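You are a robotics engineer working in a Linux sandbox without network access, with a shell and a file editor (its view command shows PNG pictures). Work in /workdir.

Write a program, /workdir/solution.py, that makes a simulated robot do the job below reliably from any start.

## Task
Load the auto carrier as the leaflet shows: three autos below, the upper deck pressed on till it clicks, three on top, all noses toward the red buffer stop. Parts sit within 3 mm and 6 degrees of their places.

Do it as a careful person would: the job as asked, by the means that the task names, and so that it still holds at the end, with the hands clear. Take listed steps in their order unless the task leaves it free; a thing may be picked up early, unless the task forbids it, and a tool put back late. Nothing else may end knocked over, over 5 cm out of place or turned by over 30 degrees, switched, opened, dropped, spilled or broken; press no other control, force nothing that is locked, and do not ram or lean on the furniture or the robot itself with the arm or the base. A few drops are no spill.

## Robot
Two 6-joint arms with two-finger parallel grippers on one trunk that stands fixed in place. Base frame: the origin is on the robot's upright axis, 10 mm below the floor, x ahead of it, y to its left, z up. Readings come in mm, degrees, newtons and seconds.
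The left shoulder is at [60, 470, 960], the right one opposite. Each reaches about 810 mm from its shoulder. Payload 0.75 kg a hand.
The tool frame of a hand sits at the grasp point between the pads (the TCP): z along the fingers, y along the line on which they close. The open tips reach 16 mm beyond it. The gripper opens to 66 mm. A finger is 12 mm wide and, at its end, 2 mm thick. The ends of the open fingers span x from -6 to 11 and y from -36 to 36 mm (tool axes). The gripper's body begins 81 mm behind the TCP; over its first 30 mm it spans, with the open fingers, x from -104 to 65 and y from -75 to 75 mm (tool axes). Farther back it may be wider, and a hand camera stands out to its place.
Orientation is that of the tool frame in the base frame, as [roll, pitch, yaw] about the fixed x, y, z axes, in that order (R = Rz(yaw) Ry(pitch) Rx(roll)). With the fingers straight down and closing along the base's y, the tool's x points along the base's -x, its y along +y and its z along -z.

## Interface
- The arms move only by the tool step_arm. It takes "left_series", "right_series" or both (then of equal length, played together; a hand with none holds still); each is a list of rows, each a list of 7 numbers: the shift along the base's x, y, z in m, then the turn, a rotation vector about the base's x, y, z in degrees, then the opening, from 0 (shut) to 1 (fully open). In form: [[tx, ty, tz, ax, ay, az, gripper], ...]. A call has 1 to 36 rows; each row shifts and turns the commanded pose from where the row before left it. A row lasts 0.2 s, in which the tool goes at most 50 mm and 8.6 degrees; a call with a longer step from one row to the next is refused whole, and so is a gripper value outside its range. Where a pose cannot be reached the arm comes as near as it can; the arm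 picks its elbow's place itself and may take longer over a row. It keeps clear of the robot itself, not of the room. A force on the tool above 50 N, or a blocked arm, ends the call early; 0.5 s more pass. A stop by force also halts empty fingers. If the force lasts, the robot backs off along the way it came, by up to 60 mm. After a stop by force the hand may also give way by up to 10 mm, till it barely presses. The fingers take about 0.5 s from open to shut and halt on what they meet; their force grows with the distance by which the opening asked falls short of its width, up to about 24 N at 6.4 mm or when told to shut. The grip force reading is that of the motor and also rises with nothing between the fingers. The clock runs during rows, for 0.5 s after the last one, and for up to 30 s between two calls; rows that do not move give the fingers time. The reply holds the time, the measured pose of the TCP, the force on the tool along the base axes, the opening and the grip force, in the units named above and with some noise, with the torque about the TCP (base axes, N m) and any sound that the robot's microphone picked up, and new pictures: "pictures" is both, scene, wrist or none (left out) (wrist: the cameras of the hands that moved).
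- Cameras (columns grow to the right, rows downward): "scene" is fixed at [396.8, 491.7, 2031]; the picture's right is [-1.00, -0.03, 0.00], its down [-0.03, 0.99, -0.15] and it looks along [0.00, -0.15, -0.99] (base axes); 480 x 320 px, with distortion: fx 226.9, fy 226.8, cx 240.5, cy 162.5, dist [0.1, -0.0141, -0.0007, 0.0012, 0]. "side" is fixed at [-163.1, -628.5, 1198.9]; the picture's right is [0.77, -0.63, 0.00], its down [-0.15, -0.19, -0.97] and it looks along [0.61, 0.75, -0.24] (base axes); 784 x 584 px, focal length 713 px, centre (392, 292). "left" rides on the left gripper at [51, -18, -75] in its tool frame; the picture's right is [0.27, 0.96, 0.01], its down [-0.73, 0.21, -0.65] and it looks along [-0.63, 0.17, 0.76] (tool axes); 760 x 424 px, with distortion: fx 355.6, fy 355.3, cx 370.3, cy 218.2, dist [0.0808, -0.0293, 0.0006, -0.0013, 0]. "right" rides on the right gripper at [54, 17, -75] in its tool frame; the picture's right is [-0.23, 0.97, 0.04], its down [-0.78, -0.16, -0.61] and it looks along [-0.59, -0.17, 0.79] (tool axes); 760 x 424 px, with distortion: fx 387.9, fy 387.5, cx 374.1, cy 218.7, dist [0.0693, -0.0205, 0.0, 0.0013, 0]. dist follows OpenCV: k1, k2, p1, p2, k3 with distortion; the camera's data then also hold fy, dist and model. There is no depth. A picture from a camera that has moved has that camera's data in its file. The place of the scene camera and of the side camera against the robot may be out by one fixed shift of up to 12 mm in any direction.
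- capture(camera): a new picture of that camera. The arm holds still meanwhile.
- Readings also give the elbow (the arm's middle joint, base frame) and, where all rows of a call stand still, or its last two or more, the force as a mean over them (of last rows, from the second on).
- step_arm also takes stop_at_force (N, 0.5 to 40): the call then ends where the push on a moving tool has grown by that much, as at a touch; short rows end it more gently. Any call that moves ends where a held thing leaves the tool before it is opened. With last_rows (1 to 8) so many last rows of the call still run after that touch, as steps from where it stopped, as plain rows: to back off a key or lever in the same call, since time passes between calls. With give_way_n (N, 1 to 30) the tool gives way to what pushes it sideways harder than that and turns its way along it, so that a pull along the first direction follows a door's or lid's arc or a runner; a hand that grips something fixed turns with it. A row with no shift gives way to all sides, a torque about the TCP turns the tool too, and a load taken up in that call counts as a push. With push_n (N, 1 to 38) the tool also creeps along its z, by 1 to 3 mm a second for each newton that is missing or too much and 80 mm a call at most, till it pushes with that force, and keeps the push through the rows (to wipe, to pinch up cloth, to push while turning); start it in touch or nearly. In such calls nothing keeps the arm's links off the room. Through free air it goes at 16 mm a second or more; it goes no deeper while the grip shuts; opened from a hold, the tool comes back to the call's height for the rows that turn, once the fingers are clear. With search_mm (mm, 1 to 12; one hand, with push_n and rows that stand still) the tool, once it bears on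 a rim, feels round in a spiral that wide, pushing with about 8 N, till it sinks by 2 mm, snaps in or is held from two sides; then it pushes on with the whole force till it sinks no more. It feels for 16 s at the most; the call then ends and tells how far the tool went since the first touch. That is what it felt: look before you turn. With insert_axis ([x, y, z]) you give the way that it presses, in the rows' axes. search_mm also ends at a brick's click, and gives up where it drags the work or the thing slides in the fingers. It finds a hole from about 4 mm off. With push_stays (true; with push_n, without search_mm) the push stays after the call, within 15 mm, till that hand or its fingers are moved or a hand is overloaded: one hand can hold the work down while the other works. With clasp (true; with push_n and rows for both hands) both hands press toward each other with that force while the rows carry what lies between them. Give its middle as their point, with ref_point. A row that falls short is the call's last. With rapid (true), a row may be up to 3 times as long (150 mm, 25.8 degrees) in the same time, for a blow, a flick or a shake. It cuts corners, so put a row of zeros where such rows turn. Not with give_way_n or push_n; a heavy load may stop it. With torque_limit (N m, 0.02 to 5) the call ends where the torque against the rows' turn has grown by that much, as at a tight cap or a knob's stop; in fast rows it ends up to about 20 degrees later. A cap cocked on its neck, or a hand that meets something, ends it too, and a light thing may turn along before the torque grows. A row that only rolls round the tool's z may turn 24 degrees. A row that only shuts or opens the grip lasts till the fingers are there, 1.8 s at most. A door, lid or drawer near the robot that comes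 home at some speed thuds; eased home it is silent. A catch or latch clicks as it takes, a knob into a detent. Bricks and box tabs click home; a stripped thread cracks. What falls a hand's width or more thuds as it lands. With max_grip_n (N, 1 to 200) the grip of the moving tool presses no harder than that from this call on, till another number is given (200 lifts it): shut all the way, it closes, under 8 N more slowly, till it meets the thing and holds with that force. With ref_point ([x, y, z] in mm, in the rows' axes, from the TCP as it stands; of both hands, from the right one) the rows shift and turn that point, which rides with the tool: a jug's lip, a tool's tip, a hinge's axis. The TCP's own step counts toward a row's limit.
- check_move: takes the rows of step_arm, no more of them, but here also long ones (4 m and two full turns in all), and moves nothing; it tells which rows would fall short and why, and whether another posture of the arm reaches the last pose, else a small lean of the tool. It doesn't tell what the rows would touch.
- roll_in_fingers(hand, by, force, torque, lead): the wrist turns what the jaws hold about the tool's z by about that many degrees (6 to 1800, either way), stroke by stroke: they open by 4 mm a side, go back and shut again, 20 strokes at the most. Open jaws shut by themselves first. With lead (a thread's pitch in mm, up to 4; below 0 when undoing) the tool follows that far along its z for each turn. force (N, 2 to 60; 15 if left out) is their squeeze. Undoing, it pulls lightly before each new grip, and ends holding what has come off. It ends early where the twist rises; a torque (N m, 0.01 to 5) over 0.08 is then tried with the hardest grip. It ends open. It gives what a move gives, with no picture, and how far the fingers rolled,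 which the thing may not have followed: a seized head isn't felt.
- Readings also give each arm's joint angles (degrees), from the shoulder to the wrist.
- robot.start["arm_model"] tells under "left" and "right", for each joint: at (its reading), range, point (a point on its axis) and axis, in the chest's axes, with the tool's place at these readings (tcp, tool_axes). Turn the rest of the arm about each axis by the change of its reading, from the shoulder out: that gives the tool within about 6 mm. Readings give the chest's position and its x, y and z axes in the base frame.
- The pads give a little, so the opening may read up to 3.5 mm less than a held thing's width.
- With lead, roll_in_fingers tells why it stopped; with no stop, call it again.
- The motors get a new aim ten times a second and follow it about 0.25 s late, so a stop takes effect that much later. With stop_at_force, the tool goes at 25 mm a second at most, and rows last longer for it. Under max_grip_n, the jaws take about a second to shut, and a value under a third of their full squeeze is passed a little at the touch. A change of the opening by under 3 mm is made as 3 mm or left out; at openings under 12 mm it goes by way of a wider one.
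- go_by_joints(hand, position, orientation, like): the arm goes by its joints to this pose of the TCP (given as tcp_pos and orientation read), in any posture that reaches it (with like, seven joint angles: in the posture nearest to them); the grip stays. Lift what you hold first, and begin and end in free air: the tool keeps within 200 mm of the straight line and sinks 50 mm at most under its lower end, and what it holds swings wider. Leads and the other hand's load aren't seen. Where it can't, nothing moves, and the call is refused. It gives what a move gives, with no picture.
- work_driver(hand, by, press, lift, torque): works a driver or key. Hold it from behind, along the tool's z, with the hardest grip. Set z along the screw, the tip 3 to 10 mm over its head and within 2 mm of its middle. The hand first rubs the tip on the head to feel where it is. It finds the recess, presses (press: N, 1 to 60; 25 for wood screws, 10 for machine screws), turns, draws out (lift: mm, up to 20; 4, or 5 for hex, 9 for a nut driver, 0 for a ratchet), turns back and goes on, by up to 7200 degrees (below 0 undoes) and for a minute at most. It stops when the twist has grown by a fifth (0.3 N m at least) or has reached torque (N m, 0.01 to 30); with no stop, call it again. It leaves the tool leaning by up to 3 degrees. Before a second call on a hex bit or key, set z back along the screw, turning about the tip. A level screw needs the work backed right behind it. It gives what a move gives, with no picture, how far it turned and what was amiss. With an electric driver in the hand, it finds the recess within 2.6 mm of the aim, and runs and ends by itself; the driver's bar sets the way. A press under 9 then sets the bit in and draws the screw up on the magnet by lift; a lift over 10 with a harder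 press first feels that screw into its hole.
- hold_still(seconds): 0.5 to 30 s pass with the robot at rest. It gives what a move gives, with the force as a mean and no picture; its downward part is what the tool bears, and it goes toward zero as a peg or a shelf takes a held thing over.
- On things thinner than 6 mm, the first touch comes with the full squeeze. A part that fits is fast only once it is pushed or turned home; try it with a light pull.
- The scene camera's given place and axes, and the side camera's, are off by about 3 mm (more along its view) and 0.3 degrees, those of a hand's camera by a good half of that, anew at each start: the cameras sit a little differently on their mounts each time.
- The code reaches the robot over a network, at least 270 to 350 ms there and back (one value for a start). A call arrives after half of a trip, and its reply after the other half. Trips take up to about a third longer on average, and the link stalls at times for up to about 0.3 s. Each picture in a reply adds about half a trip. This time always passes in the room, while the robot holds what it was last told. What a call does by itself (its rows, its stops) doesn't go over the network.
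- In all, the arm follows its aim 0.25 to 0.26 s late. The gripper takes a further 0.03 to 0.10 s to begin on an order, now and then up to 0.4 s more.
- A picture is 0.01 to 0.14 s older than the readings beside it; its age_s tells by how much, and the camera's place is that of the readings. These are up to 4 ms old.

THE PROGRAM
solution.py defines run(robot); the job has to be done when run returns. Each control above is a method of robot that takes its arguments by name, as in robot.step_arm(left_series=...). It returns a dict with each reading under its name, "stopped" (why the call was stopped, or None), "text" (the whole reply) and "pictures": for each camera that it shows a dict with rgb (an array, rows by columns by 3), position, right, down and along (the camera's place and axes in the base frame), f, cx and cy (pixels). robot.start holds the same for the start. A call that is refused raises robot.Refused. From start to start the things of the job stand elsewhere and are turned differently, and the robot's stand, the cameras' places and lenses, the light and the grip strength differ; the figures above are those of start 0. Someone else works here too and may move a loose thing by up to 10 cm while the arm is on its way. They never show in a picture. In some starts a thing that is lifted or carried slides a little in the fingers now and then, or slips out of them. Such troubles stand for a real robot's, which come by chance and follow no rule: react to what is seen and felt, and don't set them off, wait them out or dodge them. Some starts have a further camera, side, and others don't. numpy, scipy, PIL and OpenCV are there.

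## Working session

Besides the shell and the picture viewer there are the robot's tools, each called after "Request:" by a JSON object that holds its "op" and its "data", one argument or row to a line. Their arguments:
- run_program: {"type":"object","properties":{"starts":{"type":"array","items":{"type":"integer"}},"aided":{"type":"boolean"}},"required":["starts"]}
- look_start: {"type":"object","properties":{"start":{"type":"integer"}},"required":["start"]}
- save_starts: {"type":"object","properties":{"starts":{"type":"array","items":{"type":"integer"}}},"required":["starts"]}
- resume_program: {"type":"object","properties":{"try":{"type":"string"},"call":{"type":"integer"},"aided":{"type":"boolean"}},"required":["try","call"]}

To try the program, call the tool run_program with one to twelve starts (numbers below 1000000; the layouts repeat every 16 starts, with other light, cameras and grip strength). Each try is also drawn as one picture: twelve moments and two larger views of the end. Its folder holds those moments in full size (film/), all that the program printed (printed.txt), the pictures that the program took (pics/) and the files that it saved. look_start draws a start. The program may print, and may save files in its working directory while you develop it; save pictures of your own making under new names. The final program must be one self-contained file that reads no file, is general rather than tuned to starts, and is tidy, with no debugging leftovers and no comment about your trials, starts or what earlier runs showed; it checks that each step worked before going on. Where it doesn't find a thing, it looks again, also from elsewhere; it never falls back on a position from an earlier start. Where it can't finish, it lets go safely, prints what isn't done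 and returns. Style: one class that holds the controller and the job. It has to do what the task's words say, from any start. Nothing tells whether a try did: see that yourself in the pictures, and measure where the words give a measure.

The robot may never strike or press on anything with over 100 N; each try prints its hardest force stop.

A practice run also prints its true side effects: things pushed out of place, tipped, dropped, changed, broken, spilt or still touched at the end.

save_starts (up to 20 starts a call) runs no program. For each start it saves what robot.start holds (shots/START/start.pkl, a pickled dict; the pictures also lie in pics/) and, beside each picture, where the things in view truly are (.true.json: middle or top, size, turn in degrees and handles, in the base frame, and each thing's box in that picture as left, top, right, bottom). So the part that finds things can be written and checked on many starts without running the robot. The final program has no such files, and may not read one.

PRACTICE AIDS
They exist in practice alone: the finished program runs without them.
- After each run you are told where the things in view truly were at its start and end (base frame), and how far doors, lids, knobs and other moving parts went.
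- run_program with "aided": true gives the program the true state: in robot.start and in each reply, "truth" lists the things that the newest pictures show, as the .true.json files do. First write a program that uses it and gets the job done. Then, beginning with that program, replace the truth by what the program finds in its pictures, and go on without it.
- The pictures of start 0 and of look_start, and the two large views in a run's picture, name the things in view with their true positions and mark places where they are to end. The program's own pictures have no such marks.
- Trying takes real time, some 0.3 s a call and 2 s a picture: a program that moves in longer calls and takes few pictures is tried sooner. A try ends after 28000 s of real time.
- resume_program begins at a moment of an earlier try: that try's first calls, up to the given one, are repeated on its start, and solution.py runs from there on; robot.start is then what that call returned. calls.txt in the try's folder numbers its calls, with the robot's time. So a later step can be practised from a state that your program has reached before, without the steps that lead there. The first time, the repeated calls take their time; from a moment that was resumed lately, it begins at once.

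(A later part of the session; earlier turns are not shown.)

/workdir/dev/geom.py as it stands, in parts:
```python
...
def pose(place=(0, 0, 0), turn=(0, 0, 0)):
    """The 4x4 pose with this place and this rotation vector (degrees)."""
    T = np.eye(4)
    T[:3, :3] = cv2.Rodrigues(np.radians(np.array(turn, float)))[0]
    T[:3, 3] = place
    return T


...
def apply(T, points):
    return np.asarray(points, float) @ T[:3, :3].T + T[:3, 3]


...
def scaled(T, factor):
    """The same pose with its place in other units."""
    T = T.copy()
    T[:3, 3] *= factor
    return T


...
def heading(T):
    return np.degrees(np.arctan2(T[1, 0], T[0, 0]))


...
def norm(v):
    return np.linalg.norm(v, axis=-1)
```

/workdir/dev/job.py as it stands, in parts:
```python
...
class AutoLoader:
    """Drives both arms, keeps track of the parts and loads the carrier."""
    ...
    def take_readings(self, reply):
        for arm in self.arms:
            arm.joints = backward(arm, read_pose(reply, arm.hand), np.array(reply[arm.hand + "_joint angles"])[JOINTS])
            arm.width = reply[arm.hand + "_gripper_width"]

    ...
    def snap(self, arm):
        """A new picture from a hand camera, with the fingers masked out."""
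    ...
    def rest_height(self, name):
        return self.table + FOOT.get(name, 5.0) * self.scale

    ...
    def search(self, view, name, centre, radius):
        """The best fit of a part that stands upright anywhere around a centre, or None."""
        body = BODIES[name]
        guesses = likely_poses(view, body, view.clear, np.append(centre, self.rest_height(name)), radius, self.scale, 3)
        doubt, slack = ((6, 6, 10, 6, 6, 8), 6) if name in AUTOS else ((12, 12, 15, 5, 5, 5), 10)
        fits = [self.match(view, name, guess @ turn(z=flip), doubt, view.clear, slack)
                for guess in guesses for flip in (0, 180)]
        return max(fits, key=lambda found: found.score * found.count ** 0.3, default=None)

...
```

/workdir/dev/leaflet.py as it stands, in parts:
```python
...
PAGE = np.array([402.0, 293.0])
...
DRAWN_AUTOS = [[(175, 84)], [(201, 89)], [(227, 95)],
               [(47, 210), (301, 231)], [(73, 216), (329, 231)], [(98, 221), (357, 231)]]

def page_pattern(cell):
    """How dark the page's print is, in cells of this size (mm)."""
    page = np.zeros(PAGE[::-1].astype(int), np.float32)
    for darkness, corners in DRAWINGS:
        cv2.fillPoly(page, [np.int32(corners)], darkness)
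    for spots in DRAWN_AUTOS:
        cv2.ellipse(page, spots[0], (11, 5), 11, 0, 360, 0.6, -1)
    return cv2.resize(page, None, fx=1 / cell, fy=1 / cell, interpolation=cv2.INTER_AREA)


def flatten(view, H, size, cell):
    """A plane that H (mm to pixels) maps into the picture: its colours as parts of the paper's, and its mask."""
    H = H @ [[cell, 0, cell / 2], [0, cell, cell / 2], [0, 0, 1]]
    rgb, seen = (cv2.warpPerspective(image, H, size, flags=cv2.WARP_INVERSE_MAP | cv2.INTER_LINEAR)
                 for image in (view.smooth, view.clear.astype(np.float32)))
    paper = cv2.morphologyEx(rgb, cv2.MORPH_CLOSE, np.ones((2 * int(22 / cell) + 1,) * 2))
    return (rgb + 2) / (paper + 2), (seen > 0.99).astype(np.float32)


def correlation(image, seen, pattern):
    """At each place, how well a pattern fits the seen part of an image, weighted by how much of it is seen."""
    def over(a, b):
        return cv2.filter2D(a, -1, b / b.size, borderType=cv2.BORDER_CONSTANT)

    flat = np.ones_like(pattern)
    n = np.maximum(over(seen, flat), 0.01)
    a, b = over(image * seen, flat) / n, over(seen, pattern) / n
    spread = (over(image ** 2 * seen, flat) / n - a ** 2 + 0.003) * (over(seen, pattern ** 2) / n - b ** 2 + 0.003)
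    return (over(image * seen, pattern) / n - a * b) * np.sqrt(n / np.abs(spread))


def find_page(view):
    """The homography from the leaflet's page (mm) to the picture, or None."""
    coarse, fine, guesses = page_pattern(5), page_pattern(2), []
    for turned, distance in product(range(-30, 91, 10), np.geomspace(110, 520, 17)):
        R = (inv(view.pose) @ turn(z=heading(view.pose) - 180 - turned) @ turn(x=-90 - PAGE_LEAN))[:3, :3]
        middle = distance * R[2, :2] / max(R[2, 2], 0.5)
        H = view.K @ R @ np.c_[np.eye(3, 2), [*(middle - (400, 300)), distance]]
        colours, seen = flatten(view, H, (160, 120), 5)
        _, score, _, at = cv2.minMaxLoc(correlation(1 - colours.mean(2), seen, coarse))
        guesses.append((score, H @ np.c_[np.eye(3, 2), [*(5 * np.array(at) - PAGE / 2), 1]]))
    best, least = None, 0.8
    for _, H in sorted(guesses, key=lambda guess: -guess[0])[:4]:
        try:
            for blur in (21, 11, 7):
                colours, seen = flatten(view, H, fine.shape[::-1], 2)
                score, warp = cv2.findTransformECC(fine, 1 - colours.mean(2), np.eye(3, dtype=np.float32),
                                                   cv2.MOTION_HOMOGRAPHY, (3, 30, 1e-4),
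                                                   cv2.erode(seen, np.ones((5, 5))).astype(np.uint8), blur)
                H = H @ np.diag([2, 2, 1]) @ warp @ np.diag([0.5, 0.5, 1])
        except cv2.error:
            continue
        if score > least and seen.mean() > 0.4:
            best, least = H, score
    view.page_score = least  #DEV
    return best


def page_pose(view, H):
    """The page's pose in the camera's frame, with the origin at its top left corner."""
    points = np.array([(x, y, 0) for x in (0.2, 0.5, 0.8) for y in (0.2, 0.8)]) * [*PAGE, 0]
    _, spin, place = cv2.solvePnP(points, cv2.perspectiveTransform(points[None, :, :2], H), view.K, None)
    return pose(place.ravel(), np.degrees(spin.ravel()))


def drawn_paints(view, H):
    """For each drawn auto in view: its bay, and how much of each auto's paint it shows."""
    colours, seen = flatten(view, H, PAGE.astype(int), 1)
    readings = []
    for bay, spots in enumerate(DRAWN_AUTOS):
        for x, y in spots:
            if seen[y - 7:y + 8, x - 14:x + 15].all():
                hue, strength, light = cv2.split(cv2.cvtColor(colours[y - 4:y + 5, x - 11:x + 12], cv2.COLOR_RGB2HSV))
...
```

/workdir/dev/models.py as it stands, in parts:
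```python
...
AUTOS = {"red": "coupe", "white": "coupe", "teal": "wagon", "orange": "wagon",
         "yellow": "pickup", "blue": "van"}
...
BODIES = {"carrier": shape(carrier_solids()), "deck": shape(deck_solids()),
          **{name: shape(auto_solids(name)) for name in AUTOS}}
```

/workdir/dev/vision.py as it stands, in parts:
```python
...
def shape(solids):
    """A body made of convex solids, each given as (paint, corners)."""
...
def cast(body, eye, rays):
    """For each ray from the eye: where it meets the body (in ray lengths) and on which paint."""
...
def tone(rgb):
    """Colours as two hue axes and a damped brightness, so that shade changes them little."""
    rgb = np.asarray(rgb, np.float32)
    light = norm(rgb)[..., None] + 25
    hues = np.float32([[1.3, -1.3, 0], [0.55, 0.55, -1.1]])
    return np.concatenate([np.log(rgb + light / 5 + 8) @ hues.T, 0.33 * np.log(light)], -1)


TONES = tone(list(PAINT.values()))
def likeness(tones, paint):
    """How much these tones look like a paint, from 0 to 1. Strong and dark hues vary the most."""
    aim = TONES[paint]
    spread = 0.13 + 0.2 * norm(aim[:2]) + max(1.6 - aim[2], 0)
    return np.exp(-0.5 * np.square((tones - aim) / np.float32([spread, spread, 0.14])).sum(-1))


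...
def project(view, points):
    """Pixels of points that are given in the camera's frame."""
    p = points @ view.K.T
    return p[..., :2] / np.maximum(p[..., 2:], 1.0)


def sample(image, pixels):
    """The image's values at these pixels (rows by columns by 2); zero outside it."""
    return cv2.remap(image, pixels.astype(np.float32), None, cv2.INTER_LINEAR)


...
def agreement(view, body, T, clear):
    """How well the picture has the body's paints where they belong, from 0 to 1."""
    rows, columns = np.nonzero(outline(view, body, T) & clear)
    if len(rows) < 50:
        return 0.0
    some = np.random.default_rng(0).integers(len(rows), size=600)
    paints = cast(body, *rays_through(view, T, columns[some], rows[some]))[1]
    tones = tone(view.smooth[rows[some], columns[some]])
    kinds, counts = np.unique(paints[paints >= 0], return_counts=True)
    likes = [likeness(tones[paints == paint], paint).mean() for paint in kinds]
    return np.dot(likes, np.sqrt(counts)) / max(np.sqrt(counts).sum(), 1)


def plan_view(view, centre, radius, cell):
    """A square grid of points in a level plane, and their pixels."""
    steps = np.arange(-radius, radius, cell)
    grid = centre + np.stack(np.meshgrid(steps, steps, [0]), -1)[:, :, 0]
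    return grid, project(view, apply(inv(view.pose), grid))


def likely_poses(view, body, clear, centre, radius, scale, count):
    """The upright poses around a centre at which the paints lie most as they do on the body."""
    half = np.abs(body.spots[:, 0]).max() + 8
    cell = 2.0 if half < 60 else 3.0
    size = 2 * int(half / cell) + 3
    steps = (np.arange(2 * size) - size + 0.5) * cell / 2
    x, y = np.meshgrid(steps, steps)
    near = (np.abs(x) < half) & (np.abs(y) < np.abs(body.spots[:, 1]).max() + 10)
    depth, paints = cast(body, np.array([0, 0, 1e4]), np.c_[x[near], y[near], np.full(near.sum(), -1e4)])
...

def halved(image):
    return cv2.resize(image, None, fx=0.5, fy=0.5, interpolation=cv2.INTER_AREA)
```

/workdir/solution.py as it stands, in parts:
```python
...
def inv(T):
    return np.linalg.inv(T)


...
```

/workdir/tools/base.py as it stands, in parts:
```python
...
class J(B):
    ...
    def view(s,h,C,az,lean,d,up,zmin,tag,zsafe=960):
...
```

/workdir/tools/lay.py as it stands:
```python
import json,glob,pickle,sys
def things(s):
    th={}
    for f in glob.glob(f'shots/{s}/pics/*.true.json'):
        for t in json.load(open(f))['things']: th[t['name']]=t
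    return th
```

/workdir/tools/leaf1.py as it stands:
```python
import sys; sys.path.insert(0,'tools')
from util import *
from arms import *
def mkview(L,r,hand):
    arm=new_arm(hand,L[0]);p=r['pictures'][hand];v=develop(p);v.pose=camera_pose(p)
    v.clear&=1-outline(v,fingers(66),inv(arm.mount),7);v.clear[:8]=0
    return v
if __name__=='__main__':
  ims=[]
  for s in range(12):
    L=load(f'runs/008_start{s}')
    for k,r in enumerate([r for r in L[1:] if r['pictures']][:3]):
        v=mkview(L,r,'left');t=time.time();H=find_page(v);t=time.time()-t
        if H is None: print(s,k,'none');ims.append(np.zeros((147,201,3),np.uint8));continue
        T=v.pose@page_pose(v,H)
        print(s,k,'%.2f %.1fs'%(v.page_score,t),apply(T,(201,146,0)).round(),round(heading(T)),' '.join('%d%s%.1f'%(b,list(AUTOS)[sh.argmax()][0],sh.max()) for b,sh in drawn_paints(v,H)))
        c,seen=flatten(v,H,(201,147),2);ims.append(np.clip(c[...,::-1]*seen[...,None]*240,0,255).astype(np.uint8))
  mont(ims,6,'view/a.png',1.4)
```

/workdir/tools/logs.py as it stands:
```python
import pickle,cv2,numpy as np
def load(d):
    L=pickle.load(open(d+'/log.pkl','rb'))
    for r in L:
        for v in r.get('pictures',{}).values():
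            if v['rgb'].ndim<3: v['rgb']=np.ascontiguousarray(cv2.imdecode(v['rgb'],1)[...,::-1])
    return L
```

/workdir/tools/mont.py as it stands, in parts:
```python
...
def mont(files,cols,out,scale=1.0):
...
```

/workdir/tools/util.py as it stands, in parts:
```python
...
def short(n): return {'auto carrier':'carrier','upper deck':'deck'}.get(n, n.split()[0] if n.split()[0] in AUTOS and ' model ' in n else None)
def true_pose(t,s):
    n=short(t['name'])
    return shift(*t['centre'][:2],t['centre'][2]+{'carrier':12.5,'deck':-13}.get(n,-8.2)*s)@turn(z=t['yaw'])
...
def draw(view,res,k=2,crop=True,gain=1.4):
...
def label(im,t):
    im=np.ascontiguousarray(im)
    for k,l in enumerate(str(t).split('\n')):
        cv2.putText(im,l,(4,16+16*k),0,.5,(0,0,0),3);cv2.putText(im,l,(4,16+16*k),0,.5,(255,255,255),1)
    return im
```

```bash
cd /workdir && export OMP_NUM_THREADS=1 && python3 - <<'E'
s=open('dev/leaflet.py').read()
a=s.index('def find_page');b=s.index('    best, least = None, 0.8')
s=s[:a]+'''def page_pose(view, H):
    """The pose of the page's top left corner in the camera's frame, and how far (mm) H departs from it."""
    points = np.array([(x, y, 0) for x in (0.2, 0.5, 0.8) for y in (0.2, 0.8)]) * [*PAGE, 0]
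    _, spin, place = cv2.solvePnP(points, cv2.perspectiveTransform(points[None, :, :2], H), view.K, None)
    T = pose(place.ravel(), np.degrees(spin.ravel()))
    return T, np.abs(cv2.perspectiveTransform(project(view, apply(T, points))[None], inv(H)) - points[:, :2]).max()


'''+s[a:b]+'''    for _, H in sorted(guesses, key=lambda guess: -guess[0])[:4]:
        try:
            for blur in (21, 11, 7):
                darkness, seen = flatten(view, H, fine.shape[::-1], 2)
                score, warp = cv2.findTransformECC(fine, darkness, np.eye(3, dtype=np.float32),
                                                   cv2.MOTION_HOMOGRAPHY, (3, 30, 1e-4),
                                                   cv2.erode(seen, np.ones((5, 5))).astype(np.uint8), blur)
                H = H @ np.diag([2, 2, 1]) @ warp @ np.diag([0.5, 0.5, 1])
            if score > 0.8 and seen.mean() > 0.4 and page_pose(view, H)[1] < 4:
                return H
        except cv2.error:
            continue
    return None


def drawn_autos(view, H):
    """For each drawn auto in view: its bay, and how unlike each auto's its colour is."""
    rgb, seen = unfold(view, H, PAGE.astype(int), 1)
    strengths = np.geomspace(0.4, 3, 15)[:, None]
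    tints = np.array([DRAWN_TINTS[name] for name in AUTOS])
    for bay, spots in enumerate(DRAWN_AUTOS):
        for x, y in spots:
            if seen[y - 7:y + 8, x - 14:x + 15].all():
                around = np.s_[y - 25:y + 26, x - 20:x + 21]
                paper = np.percentile(rgb[around][seen[around] > 0], 88, axis=0)
                red, green, blue = np.log(rgb[y - 4:y + 5, x - 11:x + 12].mean((0, 1)) / paper)
                tint = np.array([red - green, (red + green) / 2 - blue])
                apart = norm(tint - strengths[:, None] * tints) / (0.012 + 0.08 * norm(tint))
                yield bay, np.minimum((apart ** 2 + (np.log(strengths) / 0.5) ** 2).min(0), 16)
'''
a=s.index('def flatten');b=s.index('def correlation')
s=s[:a]+'''def unfold(view, H, size, cell):
    """The colours of a plane that H (mm to pixels) maps into the picture, and where it is seen."""
    H = H @ [[cell, 0, cell / 2], [0, cell, cell / 2], [0, 0, 1]]
    rgb, seen = (cv2.warpPerspective(image, H, size, flags=cv2.WARP_INVERSE_MAP | cv2.INTER_LINEAR)
                 for image in (view.smooth + 2, view.clear.astype(np.float32)))
    return rgb, (seen > 0.99).astype(np.float32)


def flatten(view, H, size, cell):
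    """How much darker than the paper around it each cell of such a plane is, and where it is seen."""
    rgb, seen = unfold(view, H, size, cell)
    grey = rgb.mean(2) + 1
    return 1 - grey / cv2.morphologyEx(grey, cv2.MORPH_CLOSE, np.ones((2 * int(22 / cell) + 1,) * 2)), seen


'''+s[b:]
s=s.replace('''        colours, seen = flatten(view, H, (160, 120), 5)
        _, score, _, at = cv2.minMaxLoc(correlation(1 - colours.mean(2), seen, coarse))''','''        _, score, _, at = cv2.minMaxLoc(correlation(*flatten(view, H, (160, 120), 5), coarse))''')
s=s.replace('''

def page_pattern''','''DRAWN_TINTS = {"red": (0.20, 0.12), "orange": (0.13, 0.16), "yellow": (0.12, 0.32),
               "teal": (-0.06, 0.02), "blue": (-0.09, -0.35), "white": (0.02, 0.06)}


def page_pattern''',1)
open('dev/leaflet.py','w').write(s)
s=open('tools/leaf1.py').read()
s=s[:s.index("  ims=[]")]+'''  for s in range(12):
    L=load(f'runs/008_start{s}');C=np.zeros((6,6));print(s,end=' ')
    for k,r in enumerate([r for r in L[1:] if r['pictures']][:3]):
        v=mkview(L,r,'left');H=find_page(v)
        if H is None: print('none',end=' ');continue
        for b,c in drawn_autos(v,H): C[b]+=c
        P=np.array(list(permutations(range(6))));c=C[range(6),P].sum(1);o=np.argsort(c)
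        print(''.join(list(AUTOS)[i][0] for i in P[o[0]]),C.any(1).sum(),'%.0f +%.0f'%(c[o[0]],c[o[1]]-c[o[0]]),end=' | ')
    print()
'''
open('tools/leaf1.py','w').write(s)
E
python3 tools/leaf1.py
```

```text
0 rtybwo 6 10 +13 | rtybwo 6 21 +26 | rtybwo 6 22 +31 | 
1 roybwt 6 36 +11 | roybwt 6 53 +23 | roybwt 6 61 +33 | 
2 roybwt 4 4 +0 | roybwt 6 11 +24 | roybwt 6 12 +28 | 
3 rtybwo 6 6 +11 | rtybwo 6 20 +28 | rtybwo 6 28 +28 | 
4 roybwt 6 23 +12 | roybwt 6 29 +23 | roybwt 6 36 +27 | 
5 rtybwo 6 3 +11 | rtybwo 6 10 +29 | rtybwo 6 15 +32 | 
6 rytbwo 3 5 +0 | yrtbwo 3 9 +0 | none 
7 roybwt 6 8 +12 | roybwt 6 12 +25 | none 
8 roybwt 5 6 +12 | roybwt 6 11 +26 | roybwt 6 13 +34 | 
9 rtybwo 6 7 +13 | rtybwo 6 17 +25 | rtybwo 6 18 +43 | 
10 roybwt 6 5 +12 | roybwt 6 11 +25 | roybwt 6 18 +37 | 
11 rtybwo 6 26 +13 | rtybwo 6 32 +19 | rtybwo 6 37 +28 | 
```

```bash
cd /workdir && export OMP_NUM_THREADS=1 OPENBLAS_NUM_THREADS=1 && cat > tools/off.py <<'E'
# offline helpers: a job object fed from logs
import sys; sys.path.insert(0,'/workdir/tools')
from util import *
import job as J
from job import *
J.note=lambda *a:None;J.shot=lambda v:None
class Feed:
    def __init__(s,start): s.start=start
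    def capture(s,camera): return s.r
def mkjob(start): return AutoLoader(Feed(start))
def feed(j,r,hand):
    j.robot.r=r
    if 'left_tcp_pos' in r: j.take_readings(r)
    return j.snap(getattr(j,hand))
def truth(L,first=True):
    out={}
    for r in (L[::-1] if first else L):
        for t in r.get('truth') or []:
            out[short(t['name']) or t['name']]=t
    return out
E
cat > tools/s1.py <<'E'
from off import *
ims=[]
for s in map(int,sys.argv[1:]):
    L=load(f'runs/008_start{s}');j=mkjob(L[0])
    for i,r in enumerate(L):
        if 'left_tcp_pos' in r: j.take_readings(r)
        if i and 'right' in r['pictures']:
            v=feed(j,r,'right');t0=time.time();F=[];tr=truth([r])
            print(s,i,end=' ')
            for n in [*AUTOS,'deck']:
                f=j.search(v,n,np.array([460,-110.]),260)
                if f is None: print(n[0],'none',end=' | ');continue
                T=v.pose@f.pose;F.append(f)
                e=(norm(T[:2,3]-tr[n]['centre'][:2]),(heading(T)-tr[n]['yaw']+180)%360-180) if n in tr else (-1,0)
                print(n[0],'%.2f %.2f %d (%d %d)'%(f.share,f.paint,f.count,*e),end=' | ')
            print('%.1fs'%(time.time()-t0));ims.append(draw(v,F,1,False))
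mont(ims,2,'view/a.png')
E
python3 tools/s1.py 0 1 2
```

```text
0 9 r 0.61 0.43 215 (8 0) | w 0.82 0.65 192 (7 -2) | t 0.31 0.30 96 (83 -156) | o 0.26 0.29 86 (82 -45) | y 0.73 0.60 222 (8 -2) | b 0.81 0.58 168 (11 0) | d 0.76 0.59 277 (19 178) | 3.7s
0 11 r 0.62 0.47 266 (7 -2) | w 0.73 0.76 112 (0 3) | t 0.68 0.55 376 (1 -2) | o 0.57 0.45 312 (54 113) | y 0.59 0.48 141 (8 -3) | b 0.74 0.61 111 (10 -1) | d 0.13 0.27 57 (82 -16) | 3.8s
1 9 r 0.67 0.52 284 (12 2) | w 0.80 0.72 199 (13 1) | t 0.76 0.58 292 (15 1) | o 0.60 0.43 235 (192 88) | y 0.19 0.24 19 (341 -89) | b 0.70 0.61 88 (5 0) | d 0.14 0.23 29 (126 108) | 3.7s
1 11 r 0.83 0.58 215 (3 1) | w 0.69 0.65 193 (8 1) | t 0.71 0.63 269 (8 0) | o 0.54 0.48 211 (204 -92) | y 0.19 0.33 26 (300 -115) | b 0.70 0.52 124 (1 0) | d 0.82 0.78 215 (9 -179) | 3.8s
2 9 r 0.41 0.26 73 (202 -53) | w 0.77 0.62 139 (10 -1) | t 0.80 0.65 305 (9 0) | o 0.86 0.47 278 (12 -1) | y 0.74 0.54 167 (11 -1) | b 0.24 0.11 31 (66 -123) | d 0.74 0.62 248 (14 -1) | 3.8s
2 11 r 0.43 0.26 112 (205 -50) | w 0.81 0.73 210 (5 0) | t 0.78 0.63 273 (5 0) | o 0.87 0.48 251 (5 0) | y 0.70 0.55 130 (6 0) | b 0.80 0.67 103 (3 0) | d 0.10 0.29 38 (345 73) | 3.7s
```

View /workdir/view/a.png

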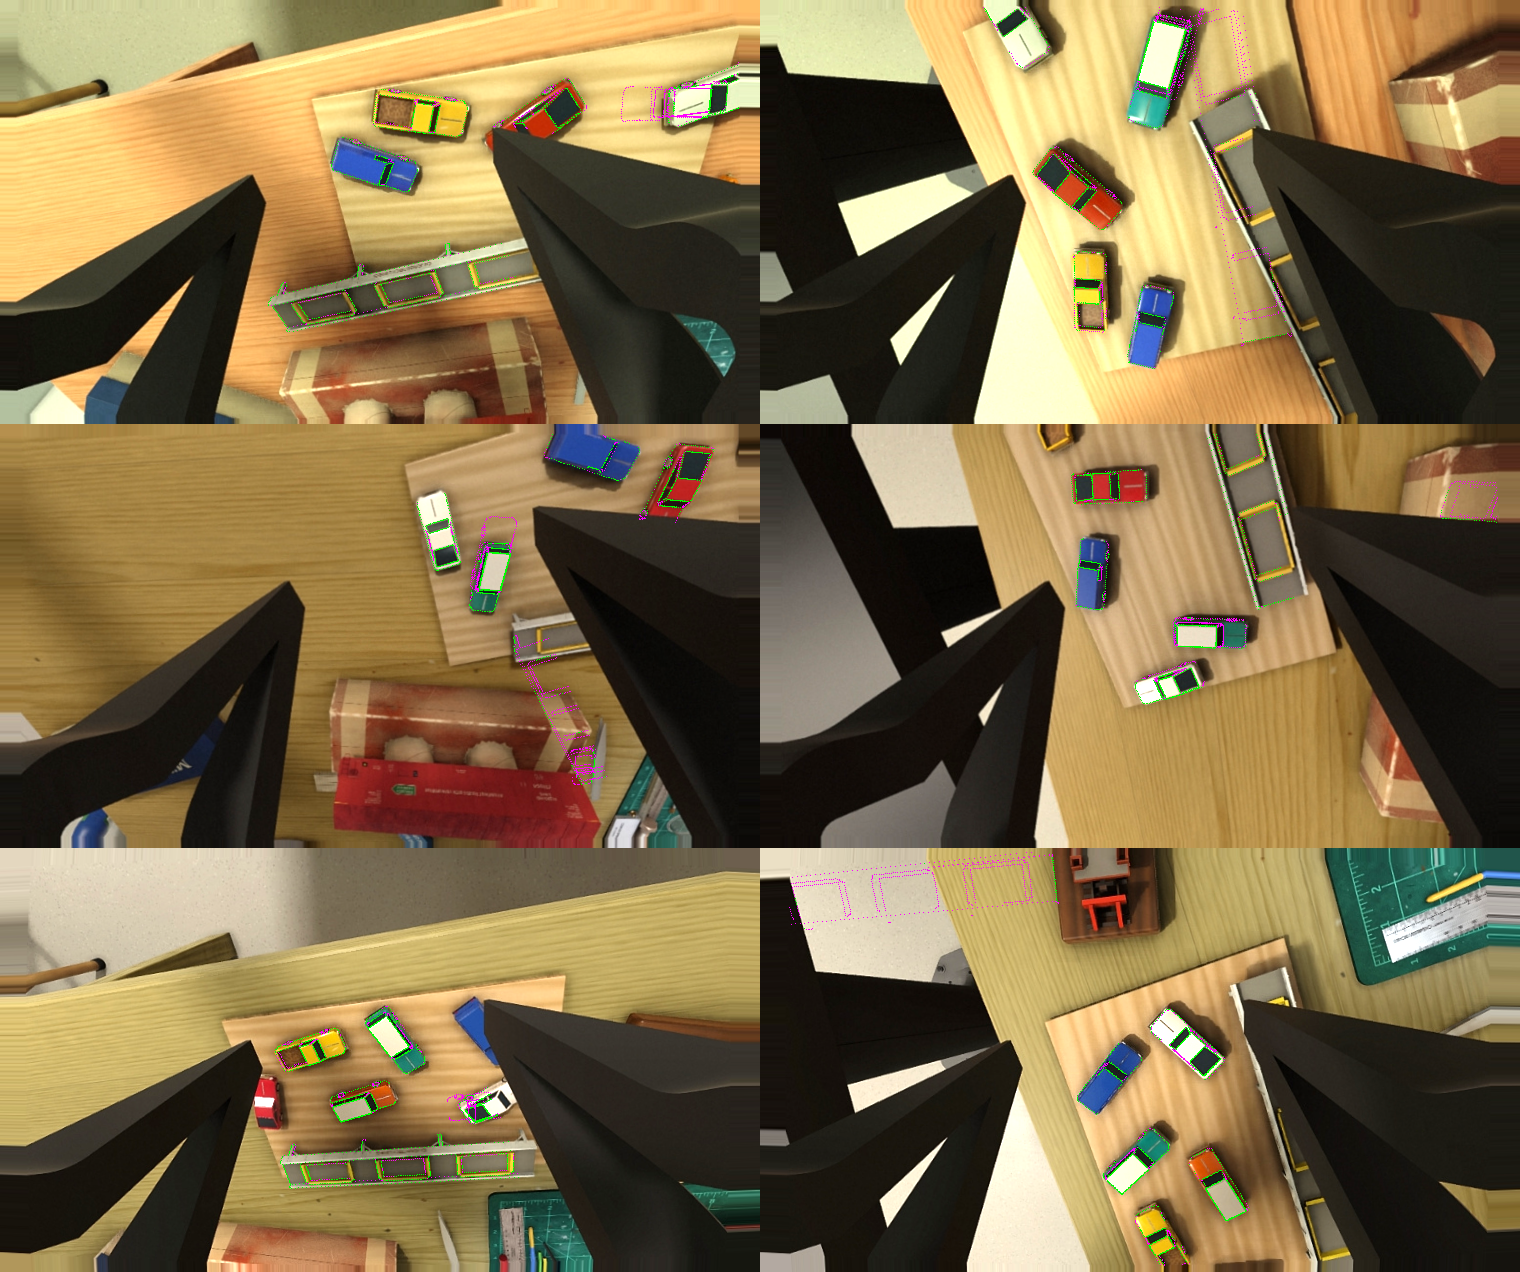

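```bash
cd /workdir && export OMP_NUM_THREADS=1 OPENBLAS_NUM_THREADS=1 && cat > tools/s2.py <<'E'
from off import *
ims={};O=[]
for s in range(12):
    L=load(f'runs/008_start{s}');j=mkjob(L[0]);tr=truth(L)
    j.scale=tr['carrier']['size'][0]/300; j.table=tr['carrier']['centre'][2]-20.5*j.scale
    for i,r in enumerate(L):
        if 'left_tcp_pos' in r: j.take_readings(r)
        if 'right' in r['pictures']:
            v=feed(j,r,'right')
            for n in [*AUTOS,'deck']:
                if n not in tr: continue
                f=j.search(v,n,np.array(tr[n]['centre'][:2]),60 if n in AUTOS else 150)
                if f is None: continue
                T=v.pose@scaled(f.pose,j.scale)
                if norm(T[:2,3]-tr[n]['centre'][:2])>30 or f.share<.45 or abs((heading(T)-tr[n]['yaw']+90)%180-90)>10: continue
                O.append((s,i,n,f.pose,f.share))
                if n=='deck': continue
                if f.count>ims.get((n,s),(0,))[0]:
                    g=np.stack(np.meshgrid(np.arange(-35,35,.25),np.arange(18,-18,-.25),[11]),-1)[:,:,0]
                    im=np.clip(sample(v.rgb,project(v,apply(f.pose,g))),0,255).astype(np.uint8)[...,::-1]
                    ims[n,s]=(f.count,label(im,'%d %.2f %.2f%s'%(s,f.share,f.paint,' FLIP'*int(abs((heading(T)-tr[n]['yaw']+180)%360-180)>90))))
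pickle.dump(O,open('tools/o8.pkl','wb'))
mont([ims.get((n,s),(0,np.zeros((5,5,3),np.uint8)))[1] for s in range(12) for n in AUTOS],6,'view/a.png',.85)
E
python3 tools/s2.py
```

```text
(no output)
```

View /workdir/view/a.png

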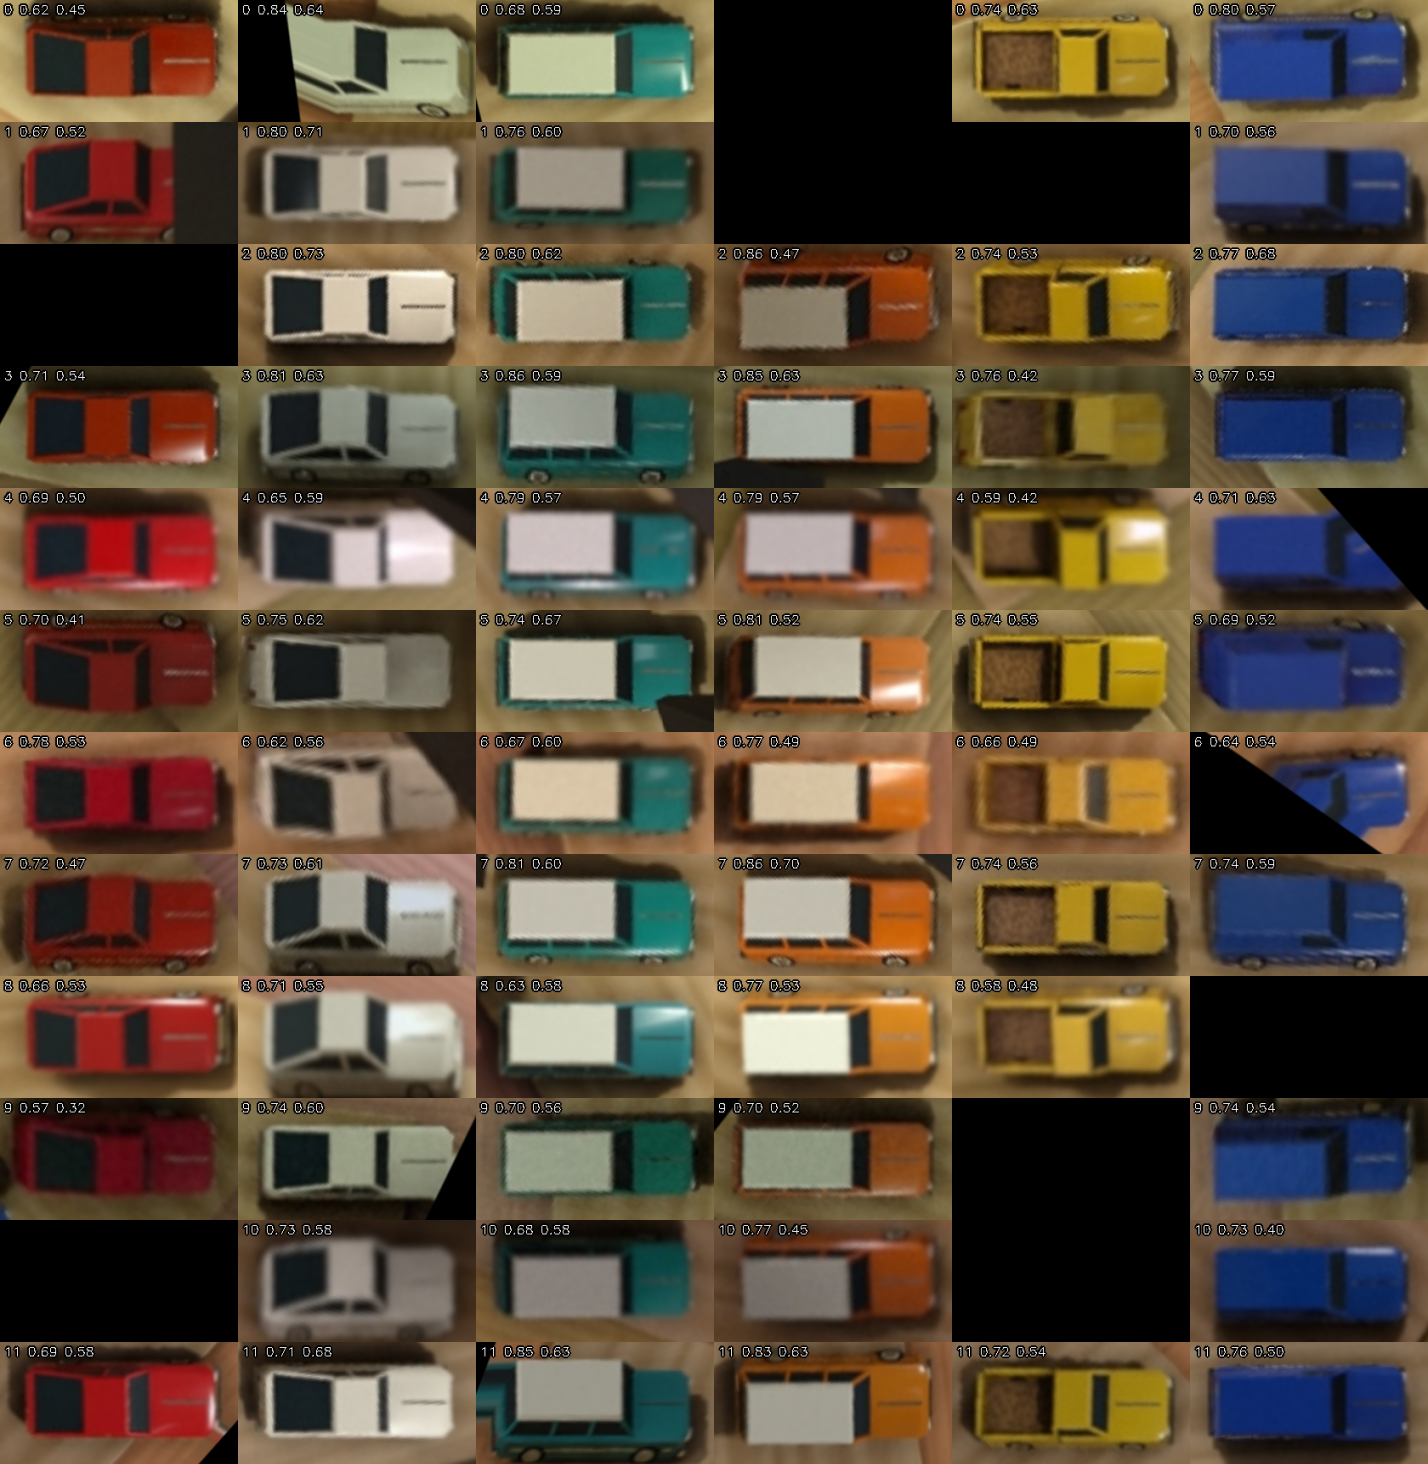

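```bash
cd /workdir && export OMP_NUM_THREADS=1 OPENBLAS_NUM_THREADS=1 && python3 - <<'E'
s=open('dev/vision.py').read()
s=s.replace('''    likes = [likeness(tones[paints == paint], paint).mean() for paint in kinds]
    return np.dot(likes, np.sqrt(counts)) / max(np.sqrt(counts).sum(), 1)''','''    likes = np.array([likeness(tones[paints == paint], paint).mean() for paint in kinds])
    return np.prod((likes + 0.02) ** (counts / max(counts.sum(), 1)))''')
open('dev/vision.py','w').write(s)
E
cat > tools/s3.py <<'E'
from off import *
from multiprocessing import Pool
def one(s):
    out=[]
    L=load(f'runs/008_start{s}');j=mkjob(L[0]);tr=truth(L)
    for i,r in enumerate(L):
        if 'left_tcp_pos' in r: j.take_readings(r)
        for hand,names,c in (('right',[*AUTOS,'deck'],(460,-110.)),('left',['carrier'],(470,250.))):
          if hand in r['pictures']:
            v=feed(j,r,hand)
            for n in names:
                f=j.search(v,n,np.array(c),280)
                if f is None or n not in tr: continue
                T=v.pose@f.pose
                m=180 if n=='deck' else 360
                e=norm(T[:2,3]-tr[n]['centre'][:2]),abs((heading(T)-tr[n]['yaw']+m/2)%m-m/2)
                U=inv(v.pose)@true_pose(tr[n],1);vis=sample(v.clear,project(v,apply(U,BODIES[n].spots))[None]).mean()
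                out.append((n if n not in AUTOS else 'auto',e[0]<35 and e[1]<8,f.score,f.share,f.paint,f.count,s,i,n,round(e[0]),round(e[1]),vis))
    return out
R=sum(Pool(2).map(one,range(12)),[])
for k in ('auto','deck','carrier'):
    for ok in (True,False):
        A=sorted([r for r in R if r[0]==k and r[1]==ok],key=lambda r:r[2]*(1 if ok else -1))
        print(k,ok,len(A),'median %.2f'%np.median([a[2] for a in A]))
        for a in A[:6]: print('    %.2f %.2f %.2f %d'%a[2:6],*a[6:-1],'vis %.2f'%a[-1])
    print(' missed',[(*a[6:9],round(a[-1],2)) for a in R if a[0]==k and not a[1] and a[-1]>.6])
E
python3 tools/s3.py
```

```text
auto True 141 median 0.44
    0.20 0.57 0.35 143 9 11 red 26 4 vis 0.93
    0.22 0.57 0.39 133 6 0 red 10 3 vis 1.00
    0.22 0.41 0.55 59 3 0 white 17 2 vis 1.00
    0.23 0.47 0.49 87 6 11 yellow 6 1 vis 0.99
    0.25 0.50 0.50 143 4 11 red 17 1 vis 1.00
    0.26 0.60 0.43 159 4 11 yellow 20 3 vis 1.00
auto False 69 median 0.03
    0.45 0.73 0.62 206 7 11 white 27 8 vis 1.00
    0.42 0.67 0.63 51 8 11 red 27 8 vis 0.19
    0.23 0.72 0.32 131 1 0 orange 193 88 vis 0.00
    0.22 0.57 0.39 203 6 9 orange 66 17 vis 0.00
    0.22 0.49 0.44 141 8 0 white 91 172 vis 0.23
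    0.21 0.58 0.36 195 10 0 orange 127 8 vis 1.00
 missed [(1, 0, 'yellow', np.float64(0.74)), (3, 0, 'yellow', np.float64(1.0)), (3, 0, 'blue', np.float64(1.0)), (3, 9, 'yellow', np.float64(1.0)), (5, 11, 'red', np.float64(0.7)), (6, 0, 'yellow', np.float64(1.0)), (6, 9, 'yellow', np.float64(1.0)), (7, 11, 'white', np.float64(1.0)), (8, 11, 'blue', np.float64(0.7)), (9, 0, 'red', np.float64(1.0)), (9, 0, 'yellow', np.float64(1.0)), (9, 9, 'yellow', np.float64(1.0)), (9, 11, 'yellow', np.float64(0.82)), (10, 0, 'orange', np.float64(1.0)), (10, 0, 'yellow', np.float64(0.83)), (10, 9, 'yellow', np.float64(0.6))]
deck True 21 median 0.48
    0.05 0.15 0.35 46 7 11 deck 16 3 vis 0.58
    0.27 0.68 0.40 206 10 0 deck 17 0 vis 0.98
    0.29 0.66 0.43 176 6 0 deck 21 1 vis 0.83
    0.39 0.73 0.53 171 3 9 deck 13 1 vis 0.68
    0.39 0.69 0.57 198 7 0 deck 35 7 vis 0.98
    0.40 0.64 0.63 153 3 0 deck 18 1 vis 1.00
deck False 14 median 0.03
    0.29 0.55 0.52 203 5 9 deck 76 0 vis 0.60
    0.26 0.50 0.53 162 5 0 deck 75 0 vis 0.61
    0.21 0.38 0.55 140 11 9 deck 63 11 vis 0.35
    0.20 0.39 0.52 151 4 9 deck 64 4 vis 0.41
    0.16 0.45 0.36 140 9 9 deck 81 6 vis 0.61
    0.04 0.11 0.50 40 11 0 deck 320 5 vis 0.70
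 missed [(5, 0, 'deck', np.float64(0.61)), (5, 9, 'deck', np.float64(0.6)), (9, 0, 'deck', np.float64(0.68)), (9, 9, 'deck', np.float64(0.61)), (10, 9, 'deck', np.float64(0.86)), (11, 0, 'deck', np.float64(0.7))]
carrier True 12 median 0.47
    0.08 0.27 0.39 37 6 5 carrier 33 5 vis 0.23
    0.14 0.30 0.45 56 6 3 carrier 32 0 vis 0.30
    0.38 0.59 0.65 259 3 0 carrier 9 0 vis 0.69
    0.41 0.60 0.68 255 3 7 carrier 6 1 vis 0.54
    0.42 0.61 0.68 363 5 0 carrier 3 1 vis 0.98
    0.47 0.65 0.72 285 2 0 carrier 13 2 vis 0.62
carrier False 36 median 0.01
    0.49 0.64 0.77 229 6 0 carrier 3 179 vis 0.61
    0.44 0.56 0.78 338 11 0 carrier 42 3 vis 0.89
    0.24 0.40 0.60 180 0 0 carrier 10 9 vis 1.00
    0.22 0.43 0.51 139 1 7 carrier 74 2 vis 0.36
    0.06 0.21 0.36 40 0 7 carrier 72 159 vis 0.19
    0.05 0.19 0.29 46 0 3 carrier 370 14 vis 0.00
 missed [(0, 0, 'carrier', np.float64(1.0)), (6, 0, 'carrier', np.float64(0.61)), (9, 0, 'carrier', np.float64(0.91)), (11, 0, 'carrier', np.float64(0.89))]
```

```bash
cd /workdir && export OMP_NUM_THREADS=1 OPENBLAS_NUM_THREADS=1 && cp dev/vision.py /tmp/vision0.py && python3 - <<'E'
s=open('dev/vision.py').read()
a=s.index('def likely_poses');b=s.index('def halved')
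s=s[:a]+'''def likely_poses(view, body, centre, radius, scale, count):
    """The upright poses around a centre at which the picture's tones vary most as the body's paints do."""
    half = np.abs(body.spots).max(0)
    cell, pitch = (1.8, 12) if half[0] < 60 else (3.0, 3)
    size = 2 * int(norm(half[:2]) / cell) + 3
    steps = (np.arange(2 * size) - size + 0.5) * cell / 2
    x, y = np.meshgrid(steps, steps)
    depth, paints = cast(body, np.array([0, 0, 1e4]), np.c_[x.ravel(), y.ravel(), np.full(x.size, -1e4)])
    top = scale * 1e4 * (1 - np.percentile(depth[paints >= 0], 30))
    cover = halved(np.float32(paints >= 0).reshape(x.shape)) > 0.99
    pattern = cv2.GaussianBlur(halved(TONES[paints].reshape(*x.shape, 3)), (3, 3), 0.5)
    grid, pixels = plan_view(view, centre + (0, 0, top), radius, scale * cell / 2)
    tones, seen = halved(tone(sample(view.smooth, pixels))), halved(np.float32(sample(view.clear, pixels))) > 0.99
    yaws, scores = np.arange(0, 360, pitch), []
    for yaw in yaws:
        spin = cv2.getRotationMatrix2D((size // 2,) * 2, -float(yaw), 1)
        turned, weight = (cv2.warpAffine(np.float32(image), spin, (size, size)) for image in (pattern, cover))
        scores.append(correlation(tones * STRESS, np.float32(seen), turned * STRESS, weight))
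    score, best, places = np.max(scores, 0), np.argmax(scores, 0), halved(grid) - (0, 0, top)
    poses, least = [], max(0.6 * score.max(), 0.1)
    while len(poses) < count and score.max() > least:
        at = np.unravel_index(score.argmax(), score.shape)
        poses.append(pose(places[at], (0, 0, yaws[best[at]])))
        score[norm(places - places[at]) < 12] = 0
    return poses


STRESS = np.float32([1, 1, 2])


def correlation(image, seen, pattern, weight):
    """At each place, how well a pattern fits the seen part of an image, times the root of that part."""
    def over(a, b):
        return cv2.filter2D(a * seen, -1, b * weight / weight.sum(), borderType=cv2.BORDER_CONSTANT)

    n = np.maximum(over(1, 1), 0.01)
    together = level = 0
    first, second = over(np.square(image).sum(2), 1) / n, over(1, np.square(pattern).sum(2)) / n
    for a, b in zip(cv2.split(image), cv2.split(pattern)):
        p, q = over(a, 1) / n, over(1, b) / n
        together, level = together + over(a, b) / n - p * q, level + (p - q) ** 2
        first, second = first - p * p, second - q * q
    return 2 * together * np.sqrt(n) / (first + second + level / 2 + 0.01)


'''+s[b:]
open('dev/vision.py','w').write(s)
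s=open('dev/leaflet.py').read()
a=s.index('def correlation');b=s.index('def page_pose')
s=s[:a]+s[b:]
s=s.replace("        _, score, _, at = cv2.minMaxLoc(correlation(*flatten(view, H, (160, 120), 5), coarse))","""        darkness, seen = flatten(view, H, (160, 120), 5)
        _, score, _, at = cv2.minMaxLoc(correlation(darkness[..., None], seen, coarse[..., None], np.ones_like(coarse)))""")
open('dev/leaflet.py','w').write(s)
s=open('dev/job.py').read()
s=s.replace("likely_poses(view, body, view.clear, np","likely_poses(view, body, np")
open('dev/job.py','w').write(s)
E
sed -i 's/round(a\[-1\],2)/int(100*a[-1])/' tools/s3.py; time python3 tools/s3.py
```

```text
auto True 149 median 0.43
    0.12 0.40 0.30 59 10 9 yellow 12 3 vis 0.60
    0.13 0.46 0.28 78 6 0 yellow 15 1 vis 1.00
    0.15 0.66 0.60 19 10 9 blue 13 2 vis 0.41
    0.18 0.51 0.37 46 3 0 yellow 22 3 vis 1.00
    0.19 0.48 0.39 98 9 11 yellow 21 4 vis 0.82
    0.20 0.57 0.35 144 9 11 red 26 4 vis 0.93
auto False 61 median 0.03
    0.46 0.74 0.62 207 7 11 white 26 8 vis 1.00
    0.22 0.57 0.38 204 6 9 orange 66 17 vis 0.00
    0.20 0.46 0.54 41 3 9 blue 15 11 vis 0.28
    0.18 0.60 0.30 236 1 9 orange 193 89 vis 0.00
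    0.18 0.34 0.53 105 5 11 white 180 82 vis 0.47
    0.17 0.53 0.49 32 6 9 white 168 175 vis 0.00
 missed [(1, 0, 'yellow', 73), (3, 0, 'white', 100), (3, 9, 'yellow', 100), (4, 0, 'red', 100), (4, 0, 'teal', 100), (7, 11, 'white', 100), (8, 0, 'orange', 99), (8, 11, 'blue', 69), (9, 0, 'teal', 65), (9, 0, 'yellow', 100), (9, 9, 'yellow', 100), (10, 0, 'yellow', 83), (10, 9, 'teal', 86)]
deck True 24 median 0.50
    0.25 0.68 0.36 235 10 9 deck 12 1 vis 0.86
    0.28 0.68 0.41 206 10 0 deck 17 0 vis 0.98
    0.28 0.66 0.43 176 6 0 deck 21 1 vis 0.83
    0.39 0.73 0.53 171 3 9 deck 13 1 vis 0.68
    0.40 0.68 0.58 197 7 0 deck 35 7 vis 0.98
    0.42 0.64 0.65 153 3 0 deck 18 1 vis 1.00
deck False 10 median 0.44
    0.57 0.91 0.63 138 9 11 deck 74 5 vis 0.33
    0.54 0.71 0.76 109 5 9 deck 69 0 vis 0.60
    0.50 0.67 0.75 178 4 0 deck 66 7 vis 0.74
    0.47 0.62 0.76 74 0 9 deck 150 3 vis 0.82
    0.45 0.63 0.71 157 4 11 deck 145 3 vis 1.00
    0.44 0.63 0.70 83 11 0 deck 83 2 vis 0.70
 missed [(0, 9, 'deck', 82), (4, 0, 'deck', 73), (4, 11, 'deck', 100), (5, 9, 'deck', 60), (9, 0, 'deck', 67), (9, 9, 'deck', 61), (11, 0, 'deck', 70)]
carrier True 14 median 0.45
    0.30 0.47 0.63 267 4 0 carrier 7 3 vis 1.00
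    0.35 0.59 0.58 312 9 0 carrier 32 1 vis 0.91
    0.35 0.53 0.66 92 3 5 carrier 3 0 vis 0.20
    0.38 0.59 0.65 259 3 0 carrier 9 0 vis 0.69
    0.41 0.60 0.68 256 3 7 carrier 6 1 vis 0.54
    0.42 0.61 0.69 363 5 0 carrier 3 1 vis 0.98
carrier False 34 median 0.05
    0.55 0.72 0.76 98 1 3 carrier 84 2 vis 0.25
    0.49 0.64 0.77 229 6 0 carrier 3 179 vis 0.61
    0.44 0.56 0.78 338 11 0 carrier 42 3 vis 0.89
    0.33 0.58 0.56 105 9 3 carrier 35 0 vis 0.12
    0.24 0.40 0.60 180 0 0 carrier 10 9 vis 1.00
    0.11 0.21 0.51 85 8 5 carrier 322 171 vis 0.00
 missed [(0, 0, 'carrier', 99), (6, 0, 'carrier', 61), (11, 0, 'carrier', 89)]
real	5m34.849s
user	10m54.630s
sys	0m4.759s
```

```bash
cd /workdir && export OMP_NUM_THREADS=1 OPENBLAS_NUM_THREADS=1 && cat > tools/s4.py <<'E'
from off import *
ims=[]
for s,i,n in [(4,0,'red'),(9,9,'yellow'),(3,9,'yellow'),(0,0,'carrier'),(4,11,'deck'),(3,0,'white')]:
    L=load(f'runs/008_start{s}');j=mkjob(L[0]);tr=truth(L)
    if i: j.take_readings(L[i-1])
    h='left' if n=='carrier' else 'right'
    v=feed(j,L[i],h);c=np.array((470,250.) if h=='left' else (460,-110.))
    G=likely_poses(v,BODIES[n],np.append(c,j.rest_height(n)),280,1,8)
    print(s,i,n,'s %.2f'%(tr['carrier']['size'][0]/300),[(int(norm(g[:2,3]-tr[n]['centre'][:2])),int((heading(g)-tr[n]['yaw']+180)%360-180)) for g in G])
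    f=j.search(v,n,c,280);im=draw(v,f,1,False)
    for k,g in enumerate(G): cv2.putText(im,str(k),project(v,(inv(v.pose)@g)[:3,3]).astype(int),0,.6,(255,255,0),2)
    ims.append(im)
mont(ims,2,'view/a.png')
E
python3 tools/s4.py
```

```text
4 0 red s 0.93 [(328, -109), (333, -84), (328, -109), (14, -1), (7, -109), (227, 95), (13, -84), (233, 95)]
9 9 yellow s 0.97 [(32, 173), (8, -102), (38, 137), (17, -127), (39, 113), (37, 77), (26, 125), (20, -175)]
3 9 yellow s 1.00 [(33, 90), (16, -126), (34, 126), (10, -102), (23, -162), (20, 162), (32, 54), (27, 6)]
0 0 carrier s 1.07 [(19, -4), (55, -4), (43, 176), (29, -4), (18, -4), (70, -4), (101, 173), (82, -4)]
4 11 deck s 0.93 [(141, 0), (141, 171), (130, -3), (70, 177), (142, -171), (62, 177), (132, -12), (130, -174)]
3 0 white s 1.00 [(244, 45), (217, -87), (241, 9), (84, 129), (232, -39), (18, 9), (75, 165), (23, -171)]
```

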